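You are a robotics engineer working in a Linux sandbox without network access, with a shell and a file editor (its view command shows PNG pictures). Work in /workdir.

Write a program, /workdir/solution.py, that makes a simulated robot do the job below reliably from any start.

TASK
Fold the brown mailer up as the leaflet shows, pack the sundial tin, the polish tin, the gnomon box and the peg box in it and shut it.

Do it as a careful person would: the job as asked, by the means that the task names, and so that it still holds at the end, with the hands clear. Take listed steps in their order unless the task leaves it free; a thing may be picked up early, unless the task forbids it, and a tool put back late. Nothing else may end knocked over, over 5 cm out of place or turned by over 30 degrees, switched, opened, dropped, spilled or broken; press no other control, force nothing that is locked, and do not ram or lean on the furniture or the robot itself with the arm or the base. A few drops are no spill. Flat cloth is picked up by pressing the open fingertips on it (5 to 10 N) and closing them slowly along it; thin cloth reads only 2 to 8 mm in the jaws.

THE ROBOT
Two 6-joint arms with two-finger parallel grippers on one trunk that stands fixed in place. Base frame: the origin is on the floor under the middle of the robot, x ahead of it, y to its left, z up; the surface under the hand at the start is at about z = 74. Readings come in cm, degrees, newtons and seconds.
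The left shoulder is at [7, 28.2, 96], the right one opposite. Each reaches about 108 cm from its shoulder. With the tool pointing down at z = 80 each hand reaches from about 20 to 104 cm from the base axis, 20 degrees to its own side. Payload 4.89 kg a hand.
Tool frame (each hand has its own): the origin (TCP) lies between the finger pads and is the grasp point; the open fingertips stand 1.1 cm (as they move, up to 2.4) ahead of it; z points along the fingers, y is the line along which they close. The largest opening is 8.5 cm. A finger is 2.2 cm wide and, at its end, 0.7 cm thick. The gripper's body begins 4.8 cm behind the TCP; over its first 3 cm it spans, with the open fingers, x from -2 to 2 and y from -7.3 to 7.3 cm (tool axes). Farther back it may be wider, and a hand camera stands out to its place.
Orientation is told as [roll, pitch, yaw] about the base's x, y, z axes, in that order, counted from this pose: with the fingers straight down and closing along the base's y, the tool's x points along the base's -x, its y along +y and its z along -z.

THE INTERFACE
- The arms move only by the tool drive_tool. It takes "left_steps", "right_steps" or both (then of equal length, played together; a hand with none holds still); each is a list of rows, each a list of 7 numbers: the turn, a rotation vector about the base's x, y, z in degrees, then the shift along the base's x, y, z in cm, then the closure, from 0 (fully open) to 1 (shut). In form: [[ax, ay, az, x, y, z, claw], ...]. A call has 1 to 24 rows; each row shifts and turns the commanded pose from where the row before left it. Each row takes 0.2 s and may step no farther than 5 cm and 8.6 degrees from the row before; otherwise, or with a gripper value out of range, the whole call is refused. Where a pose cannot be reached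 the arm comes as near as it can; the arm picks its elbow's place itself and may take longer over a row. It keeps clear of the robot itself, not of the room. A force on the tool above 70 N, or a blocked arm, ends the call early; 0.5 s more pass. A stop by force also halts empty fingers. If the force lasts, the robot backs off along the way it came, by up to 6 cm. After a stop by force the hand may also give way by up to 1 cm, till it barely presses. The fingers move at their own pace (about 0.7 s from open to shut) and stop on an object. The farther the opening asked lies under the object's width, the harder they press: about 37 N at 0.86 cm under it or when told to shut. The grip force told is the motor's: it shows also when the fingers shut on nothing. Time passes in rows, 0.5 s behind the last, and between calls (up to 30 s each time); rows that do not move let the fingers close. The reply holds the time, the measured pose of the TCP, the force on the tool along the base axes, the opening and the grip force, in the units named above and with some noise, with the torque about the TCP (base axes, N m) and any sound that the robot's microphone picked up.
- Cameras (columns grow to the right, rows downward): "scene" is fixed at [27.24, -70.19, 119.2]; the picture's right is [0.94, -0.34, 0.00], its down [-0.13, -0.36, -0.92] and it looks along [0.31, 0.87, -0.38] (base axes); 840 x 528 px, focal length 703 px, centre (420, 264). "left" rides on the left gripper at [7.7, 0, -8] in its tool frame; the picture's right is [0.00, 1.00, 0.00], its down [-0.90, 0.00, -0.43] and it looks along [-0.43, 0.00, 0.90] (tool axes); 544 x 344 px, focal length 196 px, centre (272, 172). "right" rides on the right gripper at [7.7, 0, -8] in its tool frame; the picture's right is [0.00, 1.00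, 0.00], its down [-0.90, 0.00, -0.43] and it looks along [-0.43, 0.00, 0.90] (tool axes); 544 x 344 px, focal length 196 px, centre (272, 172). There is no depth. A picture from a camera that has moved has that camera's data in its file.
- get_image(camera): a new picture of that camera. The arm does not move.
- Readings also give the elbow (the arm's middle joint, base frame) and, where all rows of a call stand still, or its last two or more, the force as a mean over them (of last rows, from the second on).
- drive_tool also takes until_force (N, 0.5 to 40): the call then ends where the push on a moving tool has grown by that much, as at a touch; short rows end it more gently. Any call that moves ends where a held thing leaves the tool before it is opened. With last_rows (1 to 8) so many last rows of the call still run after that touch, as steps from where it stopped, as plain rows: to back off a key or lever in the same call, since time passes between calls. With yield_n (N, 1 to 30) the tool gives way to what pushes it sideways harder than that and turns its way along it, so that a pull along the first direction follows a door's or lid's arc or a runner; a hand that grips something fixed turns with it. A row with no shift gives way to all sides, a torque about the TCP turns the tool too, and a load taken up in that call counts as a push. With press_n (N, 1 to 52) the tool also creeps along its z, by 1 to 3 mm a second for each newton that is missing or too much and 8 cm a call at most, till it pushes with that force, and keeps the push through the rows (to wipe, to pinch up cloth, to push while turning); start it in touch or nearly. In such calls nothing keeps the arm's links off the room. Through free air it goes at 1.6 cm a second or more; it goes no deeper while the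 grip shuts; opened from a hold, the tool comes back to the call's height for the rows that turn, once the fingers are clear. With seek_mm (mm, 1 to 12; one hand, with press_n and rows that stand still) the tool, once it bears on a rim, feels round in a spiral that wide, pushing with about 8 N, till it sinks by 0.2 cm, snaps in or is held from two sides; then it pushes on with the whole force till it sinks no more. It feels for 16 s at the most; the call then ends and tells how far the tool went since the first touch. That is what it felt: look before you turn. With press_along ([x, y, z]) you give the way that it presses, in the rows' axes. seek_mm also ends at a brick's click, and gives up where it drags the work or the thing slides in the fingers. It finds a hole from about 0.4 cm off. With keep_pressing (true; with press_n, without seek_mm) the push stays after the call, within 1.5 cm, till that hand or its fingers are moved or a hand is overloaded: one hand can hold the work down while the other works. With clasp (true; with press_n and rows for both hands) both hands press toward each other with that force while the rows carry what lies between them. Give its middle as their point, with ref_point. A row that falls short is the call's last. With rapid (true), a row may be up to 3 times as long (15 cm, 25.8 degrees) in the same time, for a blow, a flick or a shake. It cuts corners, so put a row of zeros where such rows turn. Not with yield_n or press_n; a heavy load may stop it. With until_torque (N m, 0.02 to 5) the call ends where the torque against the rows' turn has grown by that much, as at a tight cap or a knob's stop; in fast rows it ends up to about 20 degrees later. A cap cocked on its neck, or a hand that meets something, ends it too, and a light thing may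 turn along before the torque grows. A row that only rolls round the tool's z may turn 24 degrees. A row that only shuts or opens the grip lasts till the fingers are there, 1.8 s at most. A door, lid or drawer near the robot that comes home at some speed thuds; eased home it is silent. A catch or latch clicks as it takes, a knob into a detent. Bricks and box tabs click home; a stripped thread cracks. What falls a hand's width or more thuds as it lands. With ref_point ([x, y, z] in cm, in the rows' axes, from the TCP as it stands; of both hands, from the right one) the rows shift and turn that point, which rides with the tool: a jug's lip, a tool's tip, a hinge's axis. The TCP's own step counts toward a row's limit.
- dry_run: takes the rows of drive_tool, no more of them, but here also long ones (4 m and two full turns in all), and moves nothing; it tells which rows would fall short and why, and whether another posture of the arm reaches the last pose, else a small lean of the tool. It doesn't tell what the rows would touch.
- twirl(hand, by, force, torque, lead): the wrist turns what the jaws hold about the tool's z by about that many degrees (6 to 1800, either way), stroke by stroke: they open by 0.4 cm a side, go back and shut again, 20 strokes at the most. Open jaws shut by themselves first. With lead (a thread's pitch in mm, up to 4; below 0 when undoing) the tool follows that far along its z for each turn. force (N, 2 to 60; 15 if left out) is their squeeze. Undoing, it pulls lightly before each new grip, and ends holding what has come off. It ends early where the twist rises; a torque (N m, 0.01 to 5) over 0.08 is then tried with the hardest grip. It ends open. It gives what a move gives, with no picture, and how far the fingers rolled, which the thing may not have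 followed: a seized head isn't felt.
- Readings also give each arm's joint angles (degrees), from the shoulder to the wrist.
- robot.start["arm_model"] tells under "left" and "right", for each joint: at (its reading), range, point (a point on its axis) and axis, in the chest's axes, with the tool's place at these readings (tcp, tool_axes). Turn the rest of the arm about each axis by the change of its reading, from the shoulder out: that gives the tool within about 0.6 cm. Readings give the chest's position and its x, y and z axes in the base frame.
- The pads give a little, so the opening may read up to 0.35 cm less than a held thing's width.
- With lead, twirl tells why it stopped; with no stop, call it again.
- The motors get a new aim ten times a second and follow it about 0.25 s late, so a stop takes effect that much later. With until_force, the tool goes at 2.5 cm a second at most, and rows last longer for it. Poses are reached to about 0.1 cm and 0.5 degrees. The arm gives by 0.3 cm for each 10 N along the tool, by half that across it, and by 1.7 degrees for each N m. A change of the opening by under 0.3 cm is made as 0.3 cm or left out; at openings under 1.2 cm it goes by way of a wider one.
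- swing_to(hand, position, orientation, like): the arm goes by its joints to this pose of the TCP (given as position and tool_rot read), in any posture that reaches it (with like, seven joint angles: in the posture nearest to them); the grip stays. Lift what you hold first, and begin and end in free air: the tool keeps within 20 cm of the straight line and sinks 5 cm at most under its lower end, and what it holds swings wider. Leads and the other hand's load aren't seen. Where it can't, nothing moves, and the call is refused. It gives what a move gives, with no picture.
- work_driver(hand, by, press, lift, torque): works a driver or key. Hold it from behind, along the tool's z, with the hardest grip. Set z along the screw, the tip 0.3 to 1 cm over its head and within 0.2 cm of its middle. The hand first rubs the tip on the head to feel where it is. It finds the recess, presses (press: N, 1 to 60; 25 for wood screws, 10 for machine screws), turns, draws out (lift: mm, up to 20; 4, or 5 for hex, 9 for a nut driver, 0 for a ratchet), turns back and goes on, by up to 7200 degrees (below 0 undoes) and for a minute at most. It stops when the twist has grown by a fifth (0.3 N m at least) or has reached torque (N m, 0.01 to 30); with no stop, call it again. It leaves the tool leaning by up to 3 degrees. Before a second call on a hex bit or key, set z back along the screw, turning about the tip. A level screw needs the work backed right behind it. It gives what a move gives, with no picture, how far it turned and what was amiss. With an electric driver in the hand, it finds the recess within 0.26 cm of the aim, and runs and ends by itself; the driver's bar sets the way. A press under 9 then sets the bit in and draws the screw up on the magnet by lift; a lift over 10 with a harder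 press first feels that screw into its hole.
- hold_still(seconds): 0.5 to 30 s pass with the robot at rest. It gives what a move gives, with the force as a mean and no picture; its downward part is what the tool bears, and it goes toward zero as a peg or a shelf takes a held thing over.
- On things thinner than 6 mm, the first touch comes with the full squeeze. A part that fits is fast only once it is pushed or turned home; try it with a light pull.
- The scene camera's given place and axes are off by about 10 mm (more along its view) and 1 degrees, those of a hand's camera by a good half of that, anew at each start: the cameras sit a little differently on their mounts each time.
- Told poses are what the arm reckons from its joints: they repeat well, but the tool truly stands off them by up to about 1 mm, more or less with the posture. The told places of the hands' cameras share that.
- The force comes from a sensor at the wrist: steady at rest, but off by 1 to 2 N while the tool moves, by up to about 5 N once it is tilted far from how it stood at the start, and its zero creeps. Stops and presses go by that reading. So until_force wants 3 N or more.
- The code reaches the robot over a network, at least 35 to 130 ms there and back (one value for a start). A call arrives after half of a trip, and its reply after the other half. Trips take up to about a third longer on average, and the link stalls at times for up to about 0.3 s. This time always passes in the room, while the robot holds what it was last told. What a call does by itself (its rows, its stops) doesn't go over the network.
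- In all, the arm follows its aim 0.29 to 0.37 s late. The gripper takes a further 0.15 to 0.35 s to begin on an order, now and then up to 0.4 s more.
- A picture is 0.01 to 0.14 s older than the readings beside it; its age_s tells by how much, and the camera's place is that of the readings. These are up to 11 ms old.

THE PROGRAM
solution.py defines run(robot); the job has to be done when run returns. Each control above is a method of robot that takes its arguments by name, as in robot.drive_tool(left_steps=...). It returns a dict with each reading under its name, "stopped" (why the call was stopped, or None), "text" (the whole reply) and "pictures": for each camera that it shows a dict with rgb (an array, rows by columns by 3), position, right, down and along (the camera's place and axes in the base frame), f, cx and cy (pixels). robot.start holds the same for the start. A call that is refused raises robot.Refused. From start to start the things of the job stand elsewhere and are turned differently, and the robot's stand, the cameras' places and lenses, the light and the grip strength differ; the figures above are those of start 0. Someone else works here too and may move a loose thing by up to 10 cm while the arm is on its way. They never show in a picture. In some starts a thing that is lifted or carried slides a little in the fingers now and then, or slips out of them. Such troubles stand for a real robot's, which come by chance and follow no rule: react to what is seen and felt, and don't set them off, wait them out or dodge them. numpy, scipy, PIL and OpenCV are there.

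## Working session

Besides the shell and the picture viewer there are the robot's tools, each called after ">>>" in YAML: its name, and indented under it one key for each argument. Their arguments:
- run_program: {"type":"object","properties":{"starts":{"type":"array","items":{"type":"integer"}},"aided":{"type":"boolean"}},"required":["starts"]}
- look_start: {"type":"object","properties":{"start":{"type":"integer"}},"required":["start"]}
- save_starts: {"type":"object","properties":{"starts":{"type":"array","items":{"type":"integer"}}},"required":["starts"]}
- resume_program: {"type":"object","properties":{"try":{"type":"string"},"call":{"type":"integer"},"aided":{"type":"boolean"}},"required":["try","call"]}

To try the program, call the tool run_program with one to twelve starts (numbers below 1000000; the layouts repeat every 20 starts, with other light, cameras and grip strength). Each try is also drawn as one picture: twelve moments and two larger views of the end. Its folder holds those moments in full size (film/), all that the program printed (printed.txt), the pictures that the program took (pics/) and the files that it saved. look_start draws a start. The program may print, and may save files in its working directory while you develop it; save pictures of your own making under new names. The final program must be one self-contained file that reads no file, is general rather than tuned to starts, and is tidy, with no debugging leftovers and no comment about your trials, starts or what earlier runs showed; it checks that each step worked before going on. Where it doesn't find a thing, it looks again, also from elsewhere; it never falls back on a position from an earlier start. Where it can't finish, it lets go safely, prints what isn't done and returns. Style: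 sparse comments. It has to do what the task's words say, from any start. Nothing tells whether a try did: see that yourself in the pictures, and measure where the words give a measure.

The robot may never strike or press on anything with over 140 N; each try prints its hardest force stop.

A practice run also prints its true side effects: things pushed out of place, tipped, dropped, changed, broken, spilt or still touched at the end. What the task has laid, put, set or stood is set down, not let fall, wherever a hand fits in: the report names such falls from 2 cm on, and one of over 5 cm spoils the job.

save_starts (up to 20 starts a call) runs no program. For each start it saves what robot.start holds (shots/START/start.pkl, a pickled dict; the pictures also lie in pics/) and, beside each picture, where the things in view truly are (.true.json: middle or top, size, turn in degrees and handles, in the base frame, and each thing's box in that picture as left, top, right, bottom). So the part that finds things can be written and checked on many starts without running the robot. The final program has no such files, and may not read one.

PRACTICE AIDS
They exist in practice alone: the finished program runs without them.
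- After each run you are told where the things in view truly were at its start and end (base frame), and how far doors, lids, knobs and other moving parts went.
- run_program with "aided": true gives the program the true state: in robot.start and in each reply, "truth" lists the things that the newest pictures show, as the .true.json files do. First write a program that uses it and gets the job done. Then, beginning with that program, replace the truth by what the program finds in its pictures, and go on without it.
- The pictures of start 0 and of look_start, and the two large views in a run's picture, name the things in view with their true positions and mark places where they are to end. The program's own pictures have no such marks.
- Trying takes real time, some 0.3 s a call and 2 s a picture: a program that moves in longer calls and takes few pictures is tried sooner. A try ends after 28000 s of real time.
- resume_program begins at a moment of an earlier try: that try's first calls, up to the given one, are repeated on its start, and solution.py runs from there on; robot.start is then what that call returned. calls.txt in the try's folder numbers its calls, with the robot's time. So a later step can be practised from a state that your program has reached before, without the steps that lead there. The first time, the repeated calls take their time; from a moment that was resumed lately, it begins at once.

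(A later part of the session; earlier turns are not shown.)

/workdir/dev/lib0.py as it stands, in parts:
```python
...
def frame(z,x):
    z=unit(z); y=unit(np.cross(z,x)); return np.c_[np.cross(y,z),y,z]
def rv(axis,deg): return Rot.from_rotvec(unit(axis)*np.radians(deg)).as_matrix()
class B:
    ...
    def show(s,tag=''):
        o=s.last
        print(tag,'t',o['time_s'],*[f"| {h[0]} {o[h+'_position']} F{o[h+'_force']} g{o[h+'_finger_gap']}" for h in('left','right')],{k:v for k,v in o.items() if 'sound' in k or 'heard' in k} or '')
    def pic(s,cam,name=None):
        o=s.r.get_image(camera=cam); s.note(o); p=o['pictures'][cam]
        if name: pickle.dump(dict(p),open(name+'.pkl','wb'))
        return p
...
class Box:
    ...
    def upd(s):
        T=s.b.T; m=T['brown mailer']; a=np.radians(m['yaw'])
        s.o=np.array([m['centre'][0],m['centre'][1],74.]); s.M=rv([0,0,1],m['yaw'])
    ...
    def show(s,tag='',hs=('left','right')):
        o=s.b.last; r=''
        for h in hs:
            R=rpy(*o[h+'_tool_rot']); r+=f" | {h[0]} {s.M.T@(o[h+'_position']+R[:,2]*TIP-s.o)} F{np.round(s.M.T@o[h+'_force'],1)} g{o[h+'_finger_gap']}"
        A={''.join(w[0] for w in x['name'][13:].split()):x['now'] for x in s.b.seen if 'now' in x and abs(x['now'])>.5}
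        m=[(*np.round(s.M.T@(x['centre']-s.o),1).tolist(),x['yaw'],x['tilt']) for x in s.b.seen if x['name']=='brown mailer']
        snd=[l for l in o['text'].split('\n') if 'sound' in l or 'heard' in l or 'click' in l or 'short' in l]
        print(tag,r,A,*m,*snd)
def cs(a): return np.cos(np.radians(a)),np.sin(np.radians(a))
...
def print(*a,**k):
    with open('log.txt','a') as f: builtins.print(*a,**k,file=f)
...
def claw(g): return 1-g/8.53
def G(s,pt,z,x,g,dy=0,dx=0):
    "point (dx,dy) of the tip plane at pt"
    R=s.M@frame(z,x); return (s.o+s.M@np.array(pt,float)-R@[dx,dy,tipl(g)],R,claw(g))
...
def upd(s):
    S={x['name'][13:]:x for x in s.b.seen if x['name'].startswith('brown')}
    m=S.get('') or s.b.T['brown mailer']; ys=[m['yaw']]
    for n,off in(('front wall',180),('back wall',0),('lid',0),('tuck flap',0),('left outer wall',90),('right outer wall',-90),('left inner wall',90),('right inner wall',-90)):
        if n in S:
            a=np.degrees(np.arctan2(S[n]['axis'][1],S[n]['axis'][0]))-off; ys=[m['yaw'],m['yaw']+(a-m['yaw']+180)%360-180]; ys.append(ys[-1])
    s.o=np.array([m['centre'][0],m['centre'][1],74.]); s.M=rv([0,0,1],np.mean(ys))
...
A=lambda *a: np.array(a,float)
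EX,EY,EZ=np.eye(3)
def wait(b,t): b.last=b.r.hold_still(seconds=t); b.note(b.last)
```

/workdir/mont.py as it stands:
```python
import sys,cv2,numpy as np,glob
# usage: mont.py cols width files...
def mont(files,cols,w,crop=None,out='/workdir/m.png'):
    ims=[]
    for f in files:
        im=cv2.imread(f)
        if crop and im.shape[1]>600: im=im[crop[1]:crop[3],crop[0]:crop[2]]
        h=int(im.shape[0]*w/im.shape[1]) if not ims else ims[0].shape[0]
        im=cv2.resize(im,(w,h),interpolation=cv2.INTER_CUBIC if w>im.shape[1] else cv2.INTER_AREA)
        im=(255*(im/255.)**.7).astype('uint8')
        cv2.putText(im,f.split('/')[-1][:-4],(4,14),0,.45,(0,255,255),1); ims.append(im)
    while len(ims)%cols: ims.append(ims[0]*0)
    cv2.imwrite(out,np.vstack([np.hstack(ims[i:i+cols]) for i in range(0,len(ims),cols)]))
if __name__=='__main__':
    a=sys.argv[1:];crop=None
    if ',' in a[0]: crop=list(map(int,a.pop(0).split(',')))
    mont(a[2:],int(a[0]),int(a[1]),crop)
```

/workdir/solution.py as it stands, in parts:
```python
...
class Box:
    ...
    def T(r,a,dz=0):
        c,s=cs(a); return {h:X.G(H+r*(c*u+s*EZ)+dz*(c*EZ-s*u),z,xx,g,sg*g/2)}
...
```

View /workdir/start0/pics/000_scene.png

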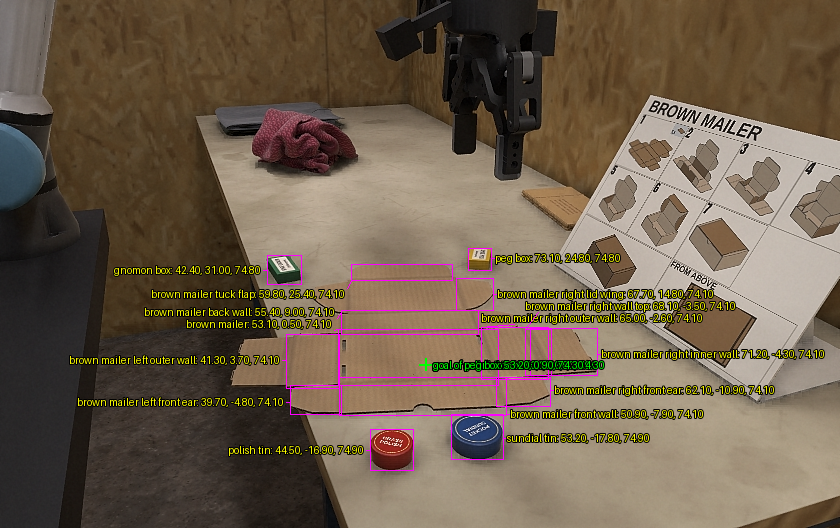

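View /workdir/leaf.png

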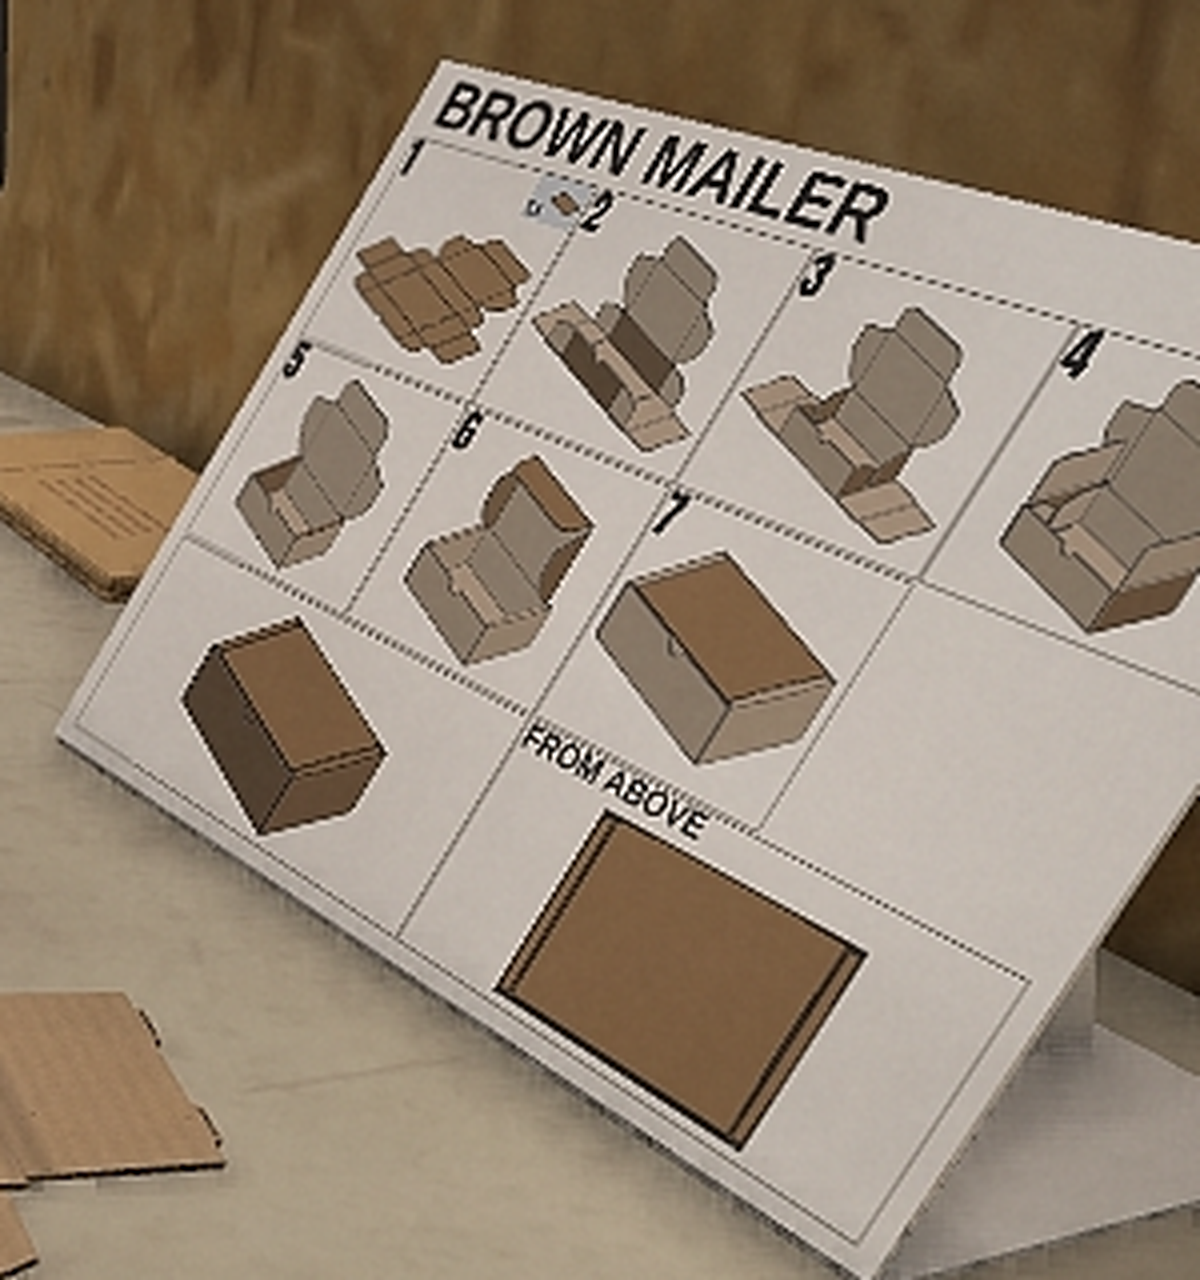

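```bash
cd /workdir && ls runs runs/014* runs/014*/pics runs/014*/film && ./G && cat shots/18/pics/000_scene.true.json | head -c 6000
```

```text
runs:
002_start18
003_start18
004_start18
005_start18
006_start18
007_start18
008_start18
009_start18
010_start18
011_start18
012_start18
013_start18
014_start18

runs/014_start18:
calls.txt
film
film.png
log.txt
pics
printed.txt
solution.py

runs/014_start18/film:
00_0s.png
01_7s.png
02_13s.png
03_19s.png
04_25s.png
05_31s.png
06_31s.png
07_36s.png
08_42s.png
09_49s.png
10_54s.png
11_54s.png

runs/014_start18/pics:
000_left.json
000_left.png
000_right.json
000_right.png
000_scene.json
000_scene.png
022_scene.json
022_scene.png
038_scene.json
038_scene.png
holds | l [1.18 3.63 0.5 ] F[-2. -2.4 20.9] g5.27 | r [15.95 -12.03 13.89] F[-0.2 -0.5 0.1] g4.03 {} (0.0, 0.0, 0.1, -89.0, 0)
down | l [1.18 3.64 0.51] F[-2. -3.9 21.4] g5.15 | r [2.44 -10.24 0.09] F[0.5 1.5 0.9] g4.03 {} (0.0, 0.0, 0.1, -89.0, 0)
5.60 | l [1.18 3.65 0.51] F[-2.1 -3.7 21.2] g5.15 | r [2.39 -9.66 0.05] F[-0.3 -5.6 2.9] g4.12 {} (0.0, 0.0, 0.1, -89.0, 0)
5.40 | l [1.17 3.68 0.52] F[-2. -2.3 20.7] g5.12 | r [2.41 -9.6 0.05] F[0.2 -7.8 3.7] g4.12 {} (0.0, 0.0, 0.1, -89.0, 0)
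5.30 | l [1.16 3.72 0.52] F[-0.8 0.7 20.1] g5.08 | r [2.43 -9.52 0.03] F[1.1 -9.4 4.6] g4.15 {} (0.0, 0.1, 0.1, -89.0, 0)
5.25 | l [1.16 3.72 0.52] F[-0.4 0.8 19.8] g5.08 | r [2.43 -9.5 0.02] F[1.3 -10.8 5.2] g4.15 {} (0.0, 0.1, 0.1, -89.0, 0)
20 | l [1.15 3.77 0.53] F[-0.9 0.9 20.5] g5.08 | r [2.41 -9.2 1.66] F[0.5 -6.9 -3.1] g4.12 {fw: 15.7} (0.0, 0.2, 0.1, -89.0, 0)
40 | l [1.16 3.79 0.52] F[-0.7 1.3 20.1] g5.08 | r [2.39 -7.96 3.49] F[0.3 0.5 -0.5] g4.03 {fw: 3.0} (0.0, 0.3, 0.1, -89.0, 0)
60 | l [1.16 3.79 0.52] F[-0.5 1. 20. ] g5.12 | r [2.45 -6.58 4.64] F[-0.5 -0.3 0.1] g4.03 {fw: 3.0} (0.0, 0.3, 0.1, -89.0, 0)
80 | l [1.16 3.79 0.52] F[-0.6 1. 20.4] g5.12 | r [2.51 -4.91 5.36] F[-0.2 -0.6 0.3] g4.03 {fw: 3.0} (0.0, 0.3, 0.1, -89.0, 0)
42 | l [1.16 3.78 0.52] F[-0.6 1.1 20.1] g5.12 | r [2.46 -7.72 3.76] F[0.6 1.1 -1.1] g4.03 {fw: 3.0} (0.0, 0.3, 0.1, -89.0, 0)
off | l [1.16 3.78 0.52] F[-0.6 1.1 19.8] g5.12 | r [2.42 -8.97 4.59] F[-0.1 0.6 -0.4] g4.03 {fw: 3.0} (0.0, 0.3, 0.1, -89.0, 0)
down | l [1.18 3.47 0.52] F[-0.3 0.5 20. ] g5.12 | r [20.09 0.03 0.09] F[-0.7 -1. 1.9] g4.03 {fw: 3.0} (0.0, 0.0, 0.1, -89.0, 0)
5.80 | l [1.18 3.47 0.52] F[-0.6 0.7 20.1] g5.12 | r [19.36 0.01 0.09] F[1.2 -0.6 2.3] g4.03 {fw: 3.0} (0.0, 0.0, 0.1, -89.0, 0)
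5.56 | l [1.18 3.47 0.52] F[-1. 0.6 20.1] g5.12 | r [19.3 0.01 0.07] F[7.1 -1.7 2.1] g4.12 {fw: 3.0} (0.0, 0.0, 0.1, -89.0, 0)
20 | l [1.18 3.46 0.52] F[-1.1 0.4 20. ] g5.12 | r [19.02 0.01 1.96] F[6.4 -1.9 0.5] g4.12 {riw: 7.7, rwt: 7.8, row: 1.5, fw: 3.0} (-0.0, -0.1, 0.1, -89.0, 0)
40 | l [1.18 3.46 0.52] F[-1. 0.9 20.2] g5.12 | r [18.08 0.02 3.67] F[5.2 -3. 1.7] g4.12 {riw: 17.4, rwt: 20.0, fw: 3.0} (-0.0, -0.1, 0.1, -89.0, 0)
60 | l [1.18 3.46 0.52] F[-0.7 0.9 19.6] g5.12 | r [16.64 0.01 5.06] F[5.1 -1.9 3.7] g4.09 {riw: 35.6, rwt: 22.2, fw: 3.0} (-0.0, -0.1, 0.1, -89.0, 0)
80 | l [1.18 3.46 0.52] F[-0.4 0.7 19.6] g5.12 | r [14.66 0.03 5.72] F[1.8 -0.7 2.7] g4.09 {riw: 60.7, rwt: 20.7, fw: 3.0} (-0.0, -0.1, 0.1, -89.0, 0)
36 | l [1.18 3.46 0.52] F[-1. 0.3 20.4] g5.12 | r [17.89 0.11 3.69] F[-0.7 0.1 0.2] g4.03 {riw: 33.4, rwt: 10.3, fw: 3.0} (-0.0, -0.1, 0.1, -89.0, 0)
off | l [1.18 3.46 0.52] F[-1. 0.3 20.2] g5.12 | r [19.29 0.08 4.22] F[-0.6 0.4 -0.3] g4.03 {riw: 28.6, rwt: 8.3, fw: 3.0} (-0.0, -0.1, 0.1, -89.0, 0)
{"time_s": 0.0, "things": [{"name": "brown mailer", "centre": [55.9, -6.7, 74.1], "size": [18.6, 11.8, 0.3], "yaw": -89.0, "tilt": 0, "foot_top_z": [74.0, 74.3], "box": [381, 269, 512, 339]}, {"name": "sundial tin", "centre": [54.3, -35.0, 74.9], "size": [5.2, 5.2, 1.8], "yaw": -158.0, "tilt": 0, "foot_top_z": [74.0, 75.8], "box": [515, 226, 545, 246]}, {"name": "brown mailer inside", "top": [56.3, -6.7, 74.3], "size": [14.2, 9.1], "yaw": -89.0}, {"name": "polish tin", "centre": [67.1, -25.7, 74.9], "size": [4.2, 4.2, 1.8], "yaw": 157.0, "tilt": 0, "foot_top_z": [74.0, 75.8], "box": [430, 231, 454, 249]}, {"name": "gnomon box", "centre": [55.2, 33.8, 74.8], "size": [6.8, 3.6, 1.7], "yaw": 89.0, "tilt": 0, "foot_top_z": [74.0, 75.7], "box": [219, 432, 298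, 500]}, {"name": "peg box", "centre": [59.8, 22.7, 74.8], "size": [5.2, 3.4, 1.7], "yaw": -44.0, "tilt": 0, "foot_top_z": [74.0, 75.7], "box": [279, 370, 317, 413]}, {"name": "brown mailer right wall top", "centre": [56.1, -22.2, 74.1], "moves": "turns", "axis": [-1.0, -0.01, 0.0], "pivot": [56.1, -21.8, 74.1], "now": 0.0, "shut_open": [90.0, 0.0], "box": [460, 255, 525, 269]}, {"name": "brown mailer right outer wall", "centre": [56.1, -19.0, 74.1], "moves": "turns", "axis": [-1.0, -0.01, 0.0], "pivot": [56.0, -16.0, 74.1], "now": -0.0, "shut_open": [90.0, 0.0], "box": [442, 256, 526, 284]}, {"name": "brown mailer right front ear", "centre": [47.4, -18.4, 74.1], "handles": [[47.8, -20.5, 74.1]], "moves": "turns", "axis": [-1.0, -0.01, 0.0], "pivot": [47.1, -15.8, 74.1], "now": -0.0, "shut_open": [90.0, 0.0], "box": [513, 272, 551, 292]}, {"name": "brown mailer right inner wall", "centre": [56.1, -25.4, 74.1], "handles": [[56.2, -27.5, 74.1]], "moves": "turns", "axis": [-1.0, -0.01, 0.0], "pivot": [56.1, -22.5, 74.1], "now": 0.0, "shut_open": [90.0, 0.0], "box": [462, 244, 535, 268]}, {"name": "brown mailer right back ear", "centre": [64.7, -18.2, 74.1], "handles": [[64.4, -20.3, 74.1]], "moves": "turns", "axis": [-1.0, -0.01, 0.0], "pivot": [64.9, -15.6, 74.1], "now": 0.0, "shut_open": [90.0, 0.0], "box": [411, 253, 453, 269]}, {"name": "brown mailer front wall", "centre": [47.1, -6.8, 74.1], "moves": "turns", "axis": [-0.01, 1.0, 0.0], "pivot": [50.0, -6.8, 74.1], "now": 0.0, "shut_open": [90.0, 0.0], "box": [459, 284, 547, 349]}, {"name": "brown mailer left inner wall", "centre": [55.7, 11.9, 74.1], "handles": [[55.6, 14.0, 74.1]], "moves": "turns", "axis": [1.0, 0.01, 0.0], "pivot": [55.7, 9.1, 74.1], "now": 0.0, "shut_open": [90.0, 0.0], "box": [332, 339, 433, 385]},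 {"name": "brown mailer back wall", "centre": [64.7, -6.6, 74.1], "moves": "turns", "axis": [0.01, -1.0, 0.0], "pivot": [61.8, -6.6, 74.1], "now": -0.0, "shut_open": [90.0, 0.0], "box": [346, 262, 441, 317]}, {"name": "brown mailer left wall top", "centre": [55.7, 8.8, 74.1], "moves": "turns", "axis": [1.0, 0.01, 0.0], "pivot": [55.7, 8.4, 74.1], "now": 0.0, "shut_open": [90.0, 0.0], "box": [356, 337, 435, 362]}, {"name": "brown mailer left back ear", "centre": [64.4, 5.0, 74.1], "handles": [[64.0, 7.1, 74.1]], "moves": "turns", "axis": [1.0, 0.01, 0.0], "pivot": [64.7, 2.4, 74.1], "now": 0.0, "shut_open": [90.0, 0.0], "box": [334, 308, 379, 334]}]}
```

```bash
cd /workdir && cat > dev/st.py <<'EOF'
SG={'left':-1,'right':1}
def up(X,h,d=9): X.b.go(**{h:(X.b.p[h]+[0,0,d],None,None)},step=2)
def holds(X,h,x,y,lean=30,press=1.6,g=4):
    c,s=cs(lean); k=SG[h]; z=(-k*s,0,-c); xx=(k,0,0)
    X.b.go(**{h:[X.G((x,y,10),z,xx,g,0,1.1),X.G((x,y,.9),z,xx,g,0,1.1)]},step=3)
    X.b.go(**{h:X.G((x,y,.3-press),z,xx,g,0,1.1)},step=.25); X.show('holds')
class Flap:
    def __init__(s,X,h,H,u,r,xx,g=4,tilt=6):
        s.X,s.h,s.H,s.u,s.r,s.xx,s.g,s.tilt=X,h,H,u,r,xx,g,tilt
    def at(s,r,a,dz=-.15,tilt=None,g=None):
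        c,n=cs(s.tilt if tilt is None else tilt); z=-n*s.u-c*EZ; g=s.g if g is None else g
        sg=np.sign(frame(z,s.xx)[:,1]@s.u); c,n=cs(a)
        return s.X.G(s.H+r*(c*s.u+n*EZ)+dz*(c*EZ-n*s.u),z,s.xx,g,sg*g/2)
    def go(s,w,**k): return s.X.b.go(**{s.h:w},**k)
    def F(s): return (s.X.M.T@s.X.b.last[s.h+'_force'])@s.u
    def engage(s,push):
        s.go(s.at(s.r+.6,0,.4)); s.go(s.at(s.r+.6,0,-.2),step=.12)
        f0=s.F(); r=s.r-.2
        for i in range(6):
            s.go(s.at(r,0,-.2),step=.15)
            if s.F()-f0>push-1: break
            r-=min(.3,(push-s.F()+f0)/22)
        s.X.show(f'eng {r:.2f}'); return r
    def lift(s,push,top=60):
        s.go(s.at(s.r+.6,0,10))
        r=s.engage(push)
        s.go([s.at(r,a) for a in range(5,21,5)]); s.X.show('20')
        s.go([s.at(r,a) for a in (15,10,6)]+[s.at(s.r,6),s.at(s.r+.6,6)]); s.X.show('set')
        r=s.engage(push-2)
        s.go([s.at(r,a) for a in range(5,31,5)]); s.X.show('30')
        s.go([s.at(r-(a-30)/100,a) for a in range(35,top+1,5)]); s.X.show(top)
        return r-(top-30)/100
EOF
cat > dev/t2.py <<'EOF'
def run(robot):
    b=B(robot); X=Box(b)
    b.go(right=X.G((16,-12,14),(0,0,-1),(1,0,0),4))
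    holds(X,'left',-1.5,2.5); X.upd()
    f=Flap(X,'right',A(3.5,-5.89,.15),-EY,5.8,EX)
    r=f.lift(13)
    f.go([f.at(np.interp(a,[60,90],[r,4.3]),a) for a in range(65,121,5)]); X.show('over')
    wait(b,6); X.show()
    f.go([f.at(np.interp(a,[60,90],[6,4.3]),a) for a in range(115,50,-5)]); X.show('rest')
    up(X,'right',12); X.upd()
    b.go(right=[X.G((12,-6,17),(0,0,-1),(1,0,0),4),X.G((12,20,17),(0,0,-1),(1,0,0),4)])
    f=Flap(X,'right',A(3,23.16,.15),EY,5.1,EX)
    r=f.lift(12)
    f.go([f.at(np.interp(a,[60,85],[r,2.5]),a) for a in range(65,86,5)]); X.show('up')
    f.go([f.at(2.5,84,g=g) for g in (3,2,1)]+[f.at(2.5,84,0,g=0)]*4); X.show('pinch'); b.pic('scene')
EOF
cat > R <<'EOF'
#!/bin/bash
cat /workdir/dev/lib0.py /workdir/dev/st.py /workdir/dev/t2.py > /workdir/solution.py
EOF
chmod +x R; ./R
```

```text
(no output)
```

>>> run_program:
  starts: [18]
  aided: true

```text
start 18: the program ran to its end; ended at 75 s after 42 calls; force stops 0; side effects: order box is still touched; order box flap is still touched; picture: runs/015_start18/film.png
truly, at the start (base frame, cm): brown mailer middle [55.9, -6.7, 74.1], turned -89.0 degrees; sundial tin middle [54.3, -35.0, 74.9], turned -158.0 degrees; brown mailer inside top [56.3, -6.7, 74.3], turned -89.0 degrees; polish tin middle [67.1, -25.7, 74.9], turned 157.0 degrees; gnomon box middle [55.2, 33.8, 74.8], turned 89.0 degrees; peg box middle [59.8, 22.7, 74.8], turned -44.0 degrees; brown mailer right wall top middle [56.1, -22.2, 74.1], turned to 0.0 degrees (shut 90.0, open 0.0); brown mailer right outer wall middle [56.1, -19.0, 74.1], turned to -0.0 degrees (shut 90.0, open 0.0); brown mailer right front ear middle [47.4, -18.4, 74.1], turned to -0.0 degrees (shut 90.0, open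 0.0); brown mailer right inner wall middle [56.1, -25.4, 74.1], turned to 0.0 degrees (shut 90.0, open 0.0); brown mailer right back ear middle [64.7, -18.2, 74.1], turned to 0.0 degrees (shut 90.0, open 0.0); brown mailer front wall middle [47.1, -6.8, 74.1], turned to 0.0 degrees (shut 90.0, open 0.0); brown mailer left inner wall middle [55.7, 11.9, 74.1], turned to 0.0 degrees (shut 90.0, open 0.0); brown mailer back wall middle [64.7, -6.6, 74.1], turned to -0.0 degrees (shut 90.0, open 0.0); brown mailer left wall top middle [55.7, 8.8, 74.1], turned to 0.0 degrees (shut 90.0, open 0.0); brown mailer left back ear middle [64.4, 5.0, 74.1], turned to 0.0 degrees (shut 90.0, open 0.0)
truly, at the end (base frame, cm): brown mailer middle [55.7, -6.7, 74.1], turned -89.0 degrees; sundial tin middle [54.3, -35.0, 74.9], turned -158.0 degrees; brown mailer inside top [56.1, -6.7, 74.3], turned -89.0 degrees; gnomon box middle [55.2, 33.8, 74.8], turned 89.0 degrees; peg box middle [59.8, 22.7, 74.8], turned -44.0 degrees; brown mailer tuck flap middle [79.2, -6.3, 76.7], turned to 81.5 degrees (shut 90.0, open 0.0); brown mailer back wall middle [64.5, -6.5, 74.1], turned to -0.0 degrees (shut 90.0, open 0.0); brown mailer lid middle [73.1, -6.4, 74.1], turned to -0.0 degrees (shut 90.0, open 0.0); brown mailer front wall middle [48.5, -6.8, 76.7], turned to 64.4 degrees (shut 90.0, open 0.0); brown mailer right lid wing middle [73.4, -16.8, 74.2], turned to 0.0 degrees (shut 90.0, open 0.0); brown mailer left outer wall middle [55.5, 5.6, 74.2], turned to 0.2 degrees (shut 90.0, open 0.0); brown mailer left back ear middle [64.2, 5.1, 74.2], turned to 0.1 degrees (shut 90.0, open 0.0); brown mailer left front ear middle [48.4, 4.8, 76.6], turned to 0.0 degrees (shut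 90.0, open 0.0); brown mailer right outer wall middle [55.8, -18.9, 74.2], turned to 0.1 degrees (shut 90.0, open 0.0); brown mailer left wall top middle [55.4, 8.8, 74.2], turned to 0.0 degrees (shut 90.0, open 0.0); brown mailer right back ear middle [64.5, -18.2, 74.2], turned to 0.1 degrees (shut 90.0, open 0.0)
truly, parts that move: brown mailer right wall top turns from 90 (shut) to 0 (open) degrees: 0 at the start, 0 to 0 on the way, -0 at the end; brown mailer right outer wall turns from 90 (shut) to 0 (open) degrees: -0 at the start, -0 to 0.2 on the way, 0.1 at the end; brown mailer right front ear turns from 90 (shut) to 0 (open) degrees: -0 at the start, -0 to -0 on the way, 0 at the end; brown mailer right inner wall turns from 90 (shut) to 0 (open) degrees: 0 at the start, 0 to 0 on the way, 0 at the end; brown mailer right back ear turns from 90 (shut) to 0 (open) degrees: 0 at the start, 0 to 0.1 on the way, 0.1 at the end; brown mailer front wall turns from 90 (shut) to 0 (open) degrees: 0 at the start, 0 to 112.3 on the way, 64.4 at the end; brown mailer left inner wall turns from 90 (shut) to 0 (open) degrees: 0 at the start, 0 to 0 on the way, 0 at the end; brown mailer back wall turns from 90 (shut) to 0 (open) degrees: -0 at the start, -0 to 2 on the way, -0 at the end
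```

```bash
cd /workdir && ./G; tail -3 $(./L)/calls.txt
```

```text
holds | l [-0.35 2.59 0.64] F[1.2 -5.9 31.4] g4.12 | r [15.94 -12.05 13.9 ] F[-0.6 -0.1 0.2] g4.03 {} (0.0, 0.0, 0.1, -89.0, 0)
eng 5.04 | l [-0.41 2.66 0.64] F[-0.6 -2.3 30.4] g4.12 | r [3.45 -9.41 0.06] F[1.8 -10.8 2. ] g4.15 {} (0.0, 0.2, 0.1, -89.0, 0)
20 | l [-0.42 2.69 0.64] F[-0.8 -2. 29.9] g4.12 | r [3.5 -9.1 1.6] F[0.1 -8.6 -2.5] g4.12 {fw: 15.7} (0.0, 0.3, 0.1, -89.0, 0)
set | l [-0.41 2.69 0.64] F[-0.8 -3. 30.9] g4.12 | r [3.51 -10.29 0.73] F[0.2 0.4 -0.4] g4.03 {fw: 2.1} (0.0, 0.3, 0.1, -89.0, 0)
eng 5.00 | l [-0.41 2.68 0.64] F[-0.9 -2.5 30. ] g4.12 | r [3.46 -9.33 0.05] F[1.3 -10.3 1.6] g4.15 {fw: 2.0} (0.0, 0.3, 0.1, -89.0, 0)
30 | l [-0.41 2.7 0.63] F[-0.7 -2. 29.9] g4.12 | r [3.49 -8.72 2.44] F[-0.1 -7.2 -1.9] g4.12 {fw: 26.6} (0.0, 0.3, 0.1, -89.0, 0)
60 | l [-0.41 2.69 0.63] F[-0.6 -1.6 29.7] g4.12 | r [3.46 -6.85 4.56] F[-0.8 -13.6 11.2] g4.19 {fw: 55.0} (0.0, 0.3, 0.1, -89.0, 0)
over | l [-0.41 2.69 0.63] F[-0.5 -2.6 30. ] g4.15 | r [3.54 -2.05 4.1 ] F[-0.7 -3. 2.2] g4.09 {fw: 111.9} (0.0, 0.3, 0.1, -89.0, 0)
 | l [-0.41 2.69 0.63] F[-0.5 -2.5 30.2] g4.15 | r [3.55 -2.02 4.09] F[-0.6 -2.4 1.8] g4.09 {fw: 112.3} (0.0, 0.3, 0.1, -89.0, 0)
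rest | l [-0.4 2.69 0.63] F[-0.6 -2.7 30.2] g4.15 | r [3.53 -7.54 5.05] F[0. 0.6 -1. ] g4.03 {fw: 64.7} (0.0, 0.3, 0.1, -89.0, 0)
eng 4.64 | l [-0.39 2.38 0.63] F[-1. -3.5 30.8] g4.15 | r [3.08 26.17 0.03] F[-0.9 11.7 -0.2] g4.15 {fw: 64.7} (0.0, 0.0, 0.1, -89.0, 0)
20 | l [-0.38 2.36 0.63] F[-0.8 -3.9 30.8] g4.15 | r [3.12 26.02 1.75] F[0.9 13.2 -0.2] g4.19 {tf: 2.9, bw: 0.9, fw: 64.7, l: 4.0} (0.0, 0.0, 0.1, -89.0, 0)
set | l [-0.38 2.37 0.63] F[-0.8 -3.4 30.5] g4.15 | r [3.08 26.83 0.62] F[-0.1 0.4 -0.6] g4.03 {tf: 1.3, fw: 64.7} (0.0, 0.0, 0.1, -89.0, 0)
eng 4.63 | l [-0.38 2.35 0.63] F[-0.6 -4.1 30.9] g4.15 | r [3.07 26.14 0.03] F[-1.2 10. -0.6] g4.15 {tf: 1.3, fw: 64.7} (0.0, 0.0, 0.1, -89.0, 0)
30 | l [-0.37 2.33 0.63] F[-0.7 -4.6 30.6] g4.15 | r [3.14 25.87 2.62] F[0.4 14.7 0.3] g4.19 {tf: 1.3, bw: 2.0, fw: 64.7, l: 6.8} (0.0, 0.0, 0.1, -89.0, 0)
60 | l [-0.5 2.2 0.61] F[-5.8 -7.6 31.9] g4.15 | r [3.22 24.26 4.32] F[2.7 19.8 4. ] g4.28 {tf: 14.1, l: 12.4, fw: 64.4} (-0.1, -1.0, 0.1, -90.0, 0)
up | l [-0.5 2.21 0.61] F[-5.4 -7.2 31.5] g4.15 | r [3.02 21.76 2.83] F[-1. 5.4 1.6] g4.09 {tf: 69.0, fw: 64.4} (-0.1, -1.0, 0.1, -90.0, 0)
pinch | l [-0.47 2.38 0.61] F[-2.7 -3.2 29.6] g4.19 | r [2.91 22.97 2.72] F[-2.9 -10.9 6.1] g0.31 {tf: 81.5, fw: 64.4} (-0.0, -0.5, 0.1, -89.0, 0)
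40 73.2 s drive_tool
41 75.3 s drive_tool
42 75.3 s get_image
```

```bash
cd /workdir && cat > dev/t2.py <<'EOF'
def run(robot):
    b=B(robot); X=Box(b)
    b.c['right']=1
    up(X,'left'); X.upd()
    c,s=cs(45)
    P=lambda z: X.G((-6,1,z),(s,0,-c),(0,-1,0),0,.45)
    b.go(left=[P(10),P(1)],step=3); b.go(left=P(-1.3),step=.25); X.show('hold'); X.upd()
    p=X.M.T@(b.last['right_position']-X.o); print(p)
    p0,R0_=b.p['right'].copy(),b.R['right'].copy()
    Hh=X.o+X.M@A(3,23.16,.15)
    def at(a,ext=0):
        c,s=cs(a); q=X.o+X.M@A(3,5.89+(17.27+ext)*c,.15+(17.27+ext)*s); Q=rv(X.M[:,0],max(0,a-100))
        return (q+Q@(p0-Hh),Q@R0_,1)
    for a in range(0,130,10):
        b.go(right=[at(a+k,.2) for k in (2.5,5,7.5,10)]); X.show(a+10)
    b.pic('scene')
    wait(b,6); X.show()
    for a in range(130,60,-10):
        b.go(right=[at(a-k,.2) for k in (2.5,5,7.5,10)]); X.show(a-10)
    b.go(right=(None,None,.6)); X.show('open'); b.pic('scene')
EOF
./R
```

```text
(no output)
```

>>> resume_program:
  try: "015_start18"
  call: 41
  aided: true

```text
start 18: the program ran to its end; ended at 122 s after 27 calls; force stops 1, the hardest at 74 N; side effects: order box is still touched; picture: runs/016_start18/film.png
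truly, at the start (base frame, cm): brown mailer middle [55.9, -6.7, 74.1], turned -89.0 degrees; sundial tin middle [54.3, -35.0, 74.9], turned -158.0 degrees; brown mailer inside top [56.3, -6.7, 74.3], turned -89.0 degrees; polish tin middle [67.1, -25.7, 74.9], turned 157.0 degrees; gnomon box middle [55.2, 33.8, 74.8], turned 89.0 degrees; peg box middle [59.8, 22.7, 74.8], turned -44.0 degrees; brown mailer right wall top middle [56.1, -22.2, 74.1], turned to 0.0 degrees (shut 90.0, open 0.0); brown mailer right outer wall middle [56.1, -19.0, 74.1], turned to -0.0 degrees (shut 90.0, open 0.0); brown mailer right front ear middle [47.4, -18.4, 74.1], turned to -0.0 degrees (shut 90.0, open 0.0); brown mailer right inner wall middle [56.1, -25.4, 74.1], turned to 0.0 degrees (shut 90.0, open 0.0); brown mailer right back ear middle [64.7, -18.2, 74.1], turned to 0.0 degrees (shut 90.0, open 0.0); brown mailer front wall middle [47.1, -6.8, 74.1], turned to 0.0 degrees (shut 90.0, open 0.0); brown mailer left inner wall middle [55.7, 11.9, 74.1], turned to 0.0 degrees (shut 90.0, open 0.0); brown mailer back wall middle [64.7, -6.6, 74.1], turned to -0.0 degrees (shut 90.0, open 0.0); brown mailer left wall top middle [55.7, 8.8, 74.1], turned to 0.0 degrees (shut 90.0, open 0.0); brown mailer left back ear middle [64.4, 5.0, 74.1], turned to 0.0 degrees (shut 90.0, open 0.0)
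truly, at the end (base frame, cm): brown mailer middle [56.5, -7.3, 74.1], turned -89.0 degrees; sundial tin middle [54.3, -35.0, 74.9], turned -158.0 degrees; brown mailer inside top [56.9, -7.3, 74.3], turned -89.0 degrees; polish tin middle [67.1, -25.7, 74.9], turned 157.0 degrees; gnomon box middle [55.2, 33.8, 74.8], turned 89.0 degrees; peg box middle [59.8, 22.7, 74.8], turned -44.0 degrees; brown mailer tuck flap middle [71.7, -7.0, 91.4], turned to 4.9 degrees (shut 90.0, open 0.0); brown mailer left outer wall middle [56.3, 4.9, 74.2], turned to 0.8 degrees (shut 90.0, open 0.0); brown mailer left wall top middle [56.2, 8.1, 74.2], turned to 0.0 degrees (shut 90.0, open 0.0); brown mailer left back ear middle [64.0, 4.4, 76.2], turned to 0.3 degrees (shut 90.0, open 0.0); brown mailer left front ear middle [49.2, 4.1, 76.6], turned to 0.0 degrees (shut 90.0, open 0.0); brown mailer back wall middle [64.4, -7.2, 76.3], turned to 47.5 degrees (shut 90.0, open 0.0); brown mailer left inner wall middle [56.1, 11.3, 74.3], turned to 0.0 degrees (shut 90.0, open 0.0); brown mailer front wall middle [49.4, -7.5, 76.7], turned to 64.1 degrees (shut 90.0, open 0.0); brown mailer lid middle [68.6, -7.1, 83.7], turned to 19.0 degrees (shut 90.0, open 0.0); brown mailer right lid wing middle [68.9, -17.4, 83.8], turned to 0.0 degrees (shut 90.0, open 0.0)
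truly, parts that move: brown mailer right wall top turns from 90 (shut) to 0 (open) degrees: 0 at the start, 0 to 0 on the way, -0 at the end; brown mailer right outer wall turns from 90 (shut) to 0 (open) degrees: -0 at the start, -0 to 0.2 on the way, 0.1 at the end; brown mailer right front ear turns from 90 (shut) to 0 (open) degrees: -0 at the start, -0 to -0 on the way, 0 at the end; brown mailer right inner wall turns from 90 (shut) to 0 (open) degrees: 0 at the start, 0 to 0 on the way, 0 at the end; brown mailer right back ear turns from 90 (shut) to 0 (open) degrees: 0 at the start, 0 to 0.1 on the way, 0.1 at the end; brown mailer front wall turns from 90 (shut) to 0 (open) degrees: 0 at the start, 0 to 112.3 on the way, 64.1 at the end; brown mailer left inner wall turns from 90 (shut) to 0 (open) degrees: 0 at the start, 0 to 0 on the way, 0 at the end; brown mailer back wall turns from 90 (shut) to 0 (open) degrees: -0 at the start, -0 to 104.8 on the way, 47.5 at the end
```

```bash
cd /workdir && ./G; python3 mont.py 2 800 $(./L)/pics/0[4-9]*scene.png
```

```text
STOP stopped in row 10 (left hand): the force on the tool passed its limit at 74 N (the readings are from after the stop); the commanded pose is now the measured one []
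hold | l [-5.47 1.03 0.83] F[3.1 -4.4 10.2] g0.4 | r [3.03 23.61 2.75] F[-1.7 0.6 2. ] g0.28 {tf: 83.9, fw: 64.3} (0.2, 0.2, 0.1, -89.0, 0)
[2.82 23.66 5.1 ]
10 | l [-5.76 0.88 0.66] F[2. -0.2 3.4] | r [2.74 23.26 5.6 ] F[-1.4 -2.2 -1.6] g0.28 {tf: 72.3, l: 5.3, fw: 64.3, bw: 6.1} (0.0, 0.1, 0.2, -89.0, 0)
20 | l [-5.73 0.87 0.71] F[2.1 -0.9 5.6] | r [2.76 22.49 8.61] F[-1.4 -2.1 -2.7] g0.28 {tf: 61.5, l: 9.2, fw: 64.3, bw: 12.7} (0.0, 0.1, 0.2, -89.0, 1)
30 | l [-5.72 0.86 0.76] F[2.1 -0.7 6.7] | r [2.77 21.25 11.34] F[-1. -0.8 -3.2] g0.28 {tf: 51.3, l: 11.1, bw: 20.9, fw: 64.3} (0.0, 0.1, 0.3, -89.0, 1)
40 | l [-5.74 0.86 0.73] F[1.6 -0.9 6.2] | r [2.74 19.5 13.84] F[-0.8 -0.5 -3.1] g0.28 {tf: 41.4, l: 11.1, bw: 31.3, fw: 64.3} (0.0, 0.1, 0.3, -89.0, 1)
50 | l [-5.73 0.85 0.74] F[1.4 -1.1 6.4] | r [2.77 17.39 15.97] F[-0.5 0.4 -3.3] g0.28 {tf: 31.6, bw: 41.4, l: 10.9, fw: 64.3} (0.0, 0.1, 0.3, -89.0, 1)
60 | l [-5.73 0.84 0.72] F[1.4 -2. 6.2] | r [2.78 14.88 17.77] F[-0.5 0.7 -3.1] g0.28 {tf: 21.6, bw: 52.5, fw: 64.3, l: 9.7} (0.0, 0.1, 0.2, -89.0, 1)
70 | l [-5.73 0.82 0.71] F[1.1 -2.1 6. ] | r [2.82 12.08 19.07] F[0.2 2. -3.3] g0.28 {tf: 11.9, bw: 63.6, fw: 64.3, l: 8.5} (0.0, 0.0, 0.2, -89.0, 1)
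80 | l [-5.74 0.84 0.7 ] F[1.3 -2.1 5.8] | r [2.76 9.14 19.87] F[-0.6 1.8 -2.3] g0.28 {tf: 2.0, bw: 74.0, fw: 64.3, l: 8.0} (0.0, 0.0, 0.2, -89.0, 1)
90 | l [-5.74 0.84 0.7 ] F[1.5 -2.4 6. ] | r [2.71 6.14 20.15] F[0.1 2.3 -3.1] g0.28 {tf: -7.7, bw: 84.6, fw: 64.3, l: 7.4} (0.0, 0.0, 0.3, -89.0, 1)
100 | l [-5.74 0.82 0.69] F[1.3 -2.6 5.7] | r [2.72 3.14 19.87] F[-0.5 2.6 -3.1] g0.31 {tf: -17.5, bw: 94.9, fw: 64.3, l: 6.9} (0.0, 0.0, 0.2, -89.0, 0)
110 | l [-5.76 0.8 0.67] F[0.7 -4. 4.6] | r [2.8 -0.3 19.05] F[1.9 3.4 -2.8] g0.31 {tf: -17.2, bw: 104.8, llw: -7.9, fw: 64.3, l: 6.9} (-0.0, -0.1, 0.2, -90.0, 0)
120 | l [-5.59 0.6 0.88] F[3. -13.7 9.3] | r [2.82 -2.86 18.31] F[1.3 17.6 10.1] g0.4 {tf: -15.5, bw: 95.7, llw: -8.1, fw: 64.3, l: 26.2} (0.1, -0.5, 0.4, -92.0, 2)
130 | l [-5.37 0.41 0.96] F[8. -19.5 9.6] | r [2.66 -5.55 16.77] F[-2.3 23.5 16.1] g1.12 {tf: 5.4, low: 0.6, bw: 90.3, llw: -18.0, fw: 64.3, l: 37.7} (0.3, -1.1, 0.4, -95.0, 3)
 | l [-5.38 0.4 0.92] F[8.5 -20.2 8.9] | r [2.64 -5.58 16.71] F[-3.2 22.1 14.9] g1.12 {tf: 5.4, low: 0.6, bw: 90.2, llw: -18.0, fw: 64.3, l: 38.2} (0.3, -1.1, 0.4, -95.0, 2)
120 | l [-5.68 0.66 0.67] F[0.7 -10.4 4. ] | r [2.72 -3.28 17.67] F[0.9 7. -1.2] g0.47 {tf: -21.3, llw: -11.3, bw: 93.1, fw: 64.2, l: 33.8} (0.2, -0.8, 0.2, -96.0, 0)
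110 | l [-5.71 0.82 0.71] F[1.6 -3.2 5.4] | r [2.71 -0.32 19.06] F[-1.6 1.7 -2. ] g0.31 {tf: -23.1, low: 1.5, bw: 95.3, llw: -7.2, l: 22.2, fw: 64.1} (0.4, -0.1, 0.4, -90.0, 2)
100 | l [-5.71 0.83 0.7 ] F[1.8 -3.3 5.6] | r [2.68 3.03 19.89] F[-2. 1.4 -2.5] g0.31 {tf: -22.5, low: 1.7, bw: 87.3, llw: -7.2, l: 19.7, fw: 64.1} (0.4, -0.0, 0.4, -89.0, 2)
90 | l [-5.7 0.83 0.7 ] F[1.9 -2.6 5.2] | r [2.7 6.05 20.2 ] F[-1.5 0.4 -2. ] g0.31 {tf: -12.5, low: 1.7, bw: 77.3, fw: 64.1, l: 19.4, llw: -7.2} (0.4, -0.0, 0.4, -89.0, 2)
80 | l [-5.7 0.83 0.72] F[2.2 -2.4 5. ] | r [2.67 9.1 19.91] F[-2.2 0.2 -0.5] g0.31 {tf: -2.7, low: 1.7, bw: 66.8, fw: 64.1, l: 20.1, llw: -7.2} (0.4, 0.1, 0.4, -89.0, 2)
70 | l [-5.7 0.84 0.71] F[1.6 -2.6 5.7] | r [2.71 12.06 19.12] F[-2.6 0.1 -0.8] g0.31 {tf: 7.3, low: 1.7, bw: 56.5, fw: 64.1, l: 20.1} (0.4, 0.1, 0.4, -89.0, 2)
60 | l [-5.7 0.84 0.7 ] F[2.5 -2.5 5.5] | r [2.75 14.81 17.85] F[-1.1 0.8 1.5] g0.31 {tf: 17.4, low: 1.7, bw: 46.3, fw: 64.1, l: 20.1} (0.4, 0.1, 0.4, -89.0, 2)
open | l [-5.73 0.84 0.65] F[1.2 -2. 3.8] | r [2.78 14.8 17.74] F[-0.9 0.3 -0.2] g3.41 {tf: 4.9, low: 0.8, bw: 47.5, fw: 64.1, l: 19.0} (0.3, 0.1, 0.1, -89.0, 0)
```

View /workdir/m.png

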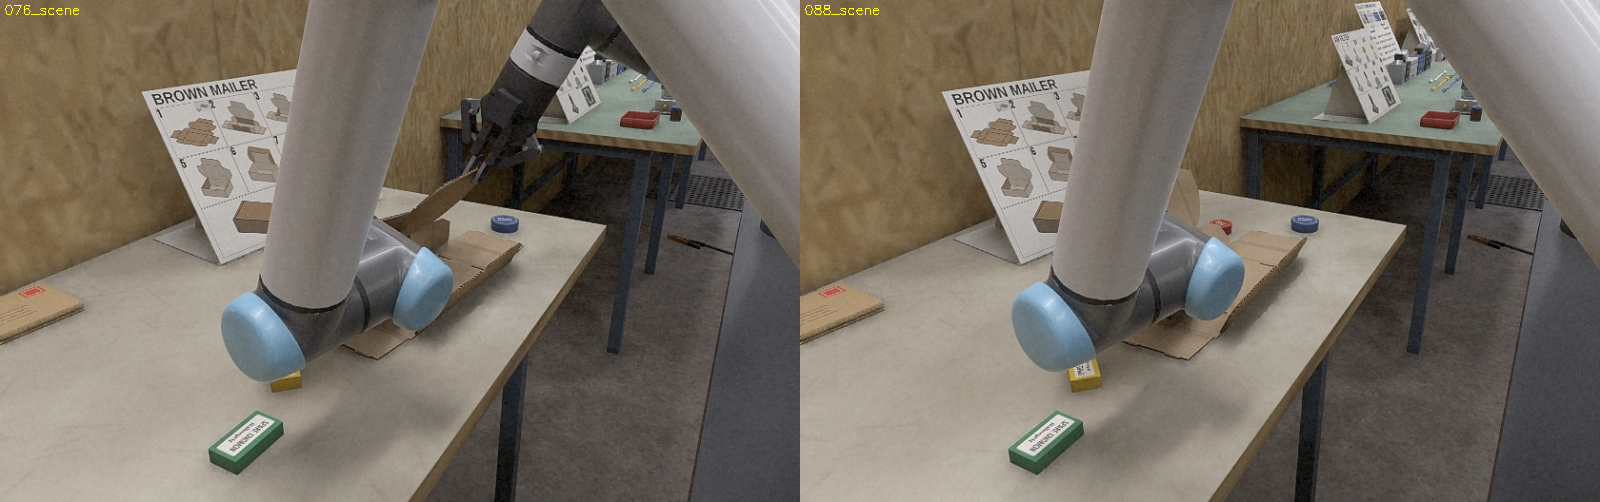

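```bash
cd /workdir && python3 - <<'EOF'
s=open('dev/st.py').read()
i=s.index('    def lift(')
s=s[:i]+'''    def lift(s,push,low):
        s.go(s.at(s.r+.6,0,10))
        r=s.engage(push)
        s.go([s.at(r,a) for a in range(5,21,5)]); s.X.show('20')
        s.go([s.at(r,a) for a in (15,10,6)]+[s.at(s.r,6),s.at(s.r+.6,6)]); s.X.show('set')
        r=s.engage(push-2)
        s.go([s.at(r,a) for a in range(5,31,5)]); s.X.show('30')
        s.go([s.at(r,a) for a in range(35,61,5)]); s.X.show('60')
        s.go([s.at(r,a) for a in range(65,91,5)]); s.X.show('90')
        s.go(s.at(low,90),step=.5); s.X.show('low')
    def pinch(s,low):
        s.go([s.at(low,90,-.15,0,g) for g in (3,2,1)]+[s.at(low,90,0,0,0)]*4); s.X.show('pinch')
    def pull(s,L,low,angs,ext=.15,g=0):
        p,R,c=s.at(low,90,0,0,0)
        return [(p+s.X.M@((L+ext)*(cs(a)[0]*s.u+cs(a)[1]*EZ)-L*s.u),R,claw(g)) for a in angs]
def hold(X,h,x,y,lean,press=1.1,g=5):
    c,s=cs(lean); z=(0,s,-c); xx=(0,-1,0)
    X.b.go(**{h:[X.G((x,y,10),z,xx,g,0,1.1),X.G((x,y,.9),z,xx,g,0,1.1)]},step=3)
    X.b.go(**{h:X.G((x,y,.3-press),z,xx,g,0,1.1)},step=.2); X.show('hold')
def park(X,h,y=0,z=16,g=4):
    k=SG[h]; return X.G((k*19,y,z),(0,0,-1),(k,0,0),g)
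def back(X):
    b=X.b
    b.go(right=park(X,'right',20))
    holds(X,'left',-2,17.5); X.upd()
    f=Flap(X,'right',A(3,23.16,.15),EY,5.1,EX)
    f.lift(11,2.5); f.pinch(2.5)
    up(X,'left'); hold(X,'left',0,-4.5,38)
    f.go(f.pull(17.27,2.5,np.arange(4,101,4))); X.show('100')
    for a in (110,120,125):
        f.go(f.pull(17.27,2.5,[a-5,a]),step=.6); X.show(a)
    wait(b,6); X.show(); b.pic('scene')
    f.go(f.pull(17.27,2.5,np.arange(122,69,-4))); X.show('rest')
    f.go(f.pull(17.27,2.5,[70]*3,g=4)); up(X,'right',5); up(X,'left'); X.show('free'); X.upd()
def front(X):
    b=X.b
    b.go(right=park(X,'right',5,25)); b.go(right=park(X,'right',-10))
    holds(X,'left',-4,2.3); X.upd()
    f=Flap(X,'right',A(3,-5.89,.15),-EY,5.8,EX)
    f.lift(13,4.3)
    f.go([f.at(4.3,a) for a in range(95,126,5)]); X.show('over')
    wait(b,6); X.show()
    f.go([f.at(np.interp(a,[60,90],[6,4.3]),a) for a in range(120,50,-5)]); X.show('rest')
    up(X,'right',6); X.upd()
FING=np.array([(x,y*k,z) for x in(-1.1,1.1) for k in(-1,1) for y,z in((.45,0),(1.25,-.7))])
def ear(X,h,j,wall=68,top=140):
    k=SG[h]; c,s=cs(wall); u=A(0,j*c,s); n=A(0,-j*s,c); z=(-k*.5,0,-.866); xx=(k,0,0); Fg=FING@frame(z,xx).T
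    def at(a,e=3.8,out=0):
        c,s=cs(a); m=-s*k*EX+c*n
        q=A(k*9,j*5.89,.15)+2.6*u+e*(c*k*EX+s*n)
        return X.G(q-m*(.15+max(Fg@m))+out*A(k,0,.8),z,xx,0)
    X.b.go(**{h:[at(-30,4.2,7),at(-30,4.2)]},step=3)
    X.b.go(**{h:[at(a) for a in range(-10,top+1,15)]},step=.8); X.show('ear')
    wait(X.b,4)
    X.b.go(**{h:[at(a) for a in range(top,60,-15)]},step=.8); X.show('rest')
    X.b.go(**{h:at(65,3.8,7)},step=3)
def side(X,h):
    k=SG[h]; b=X.b
    f=Flap(X,h,A(k*15.5,0,.15),k*EX,6.0,-EY)
    f.lift(9,3); f.pinch(3)
    for a in (30,60,90):
        f.go(f.pull(6.18,3,range(a-24,a+1,6))); X.show(a)
    wait(b,4)
    f.go(f.pull(6.18,3,range(84,47,-6))); X.show('rest')
    f.go(f.pull(6.18,3,[48]*3,g=6)); up(X,h,6); X.show('free')
'''
open('dev/st.py','w').write(s)
EOF
cat > dev/t2.py <<'EOF'
def run(robot):
    b=B(robot); X=Box(b)
    back(X); front(X); b.pic('scene')
    ear(X,'right',-1); ear(X,'right',1); b.pic('scene')
    side(X,'right'); b.pic('scene')
EOF
./R
```

```text
(no output)
```

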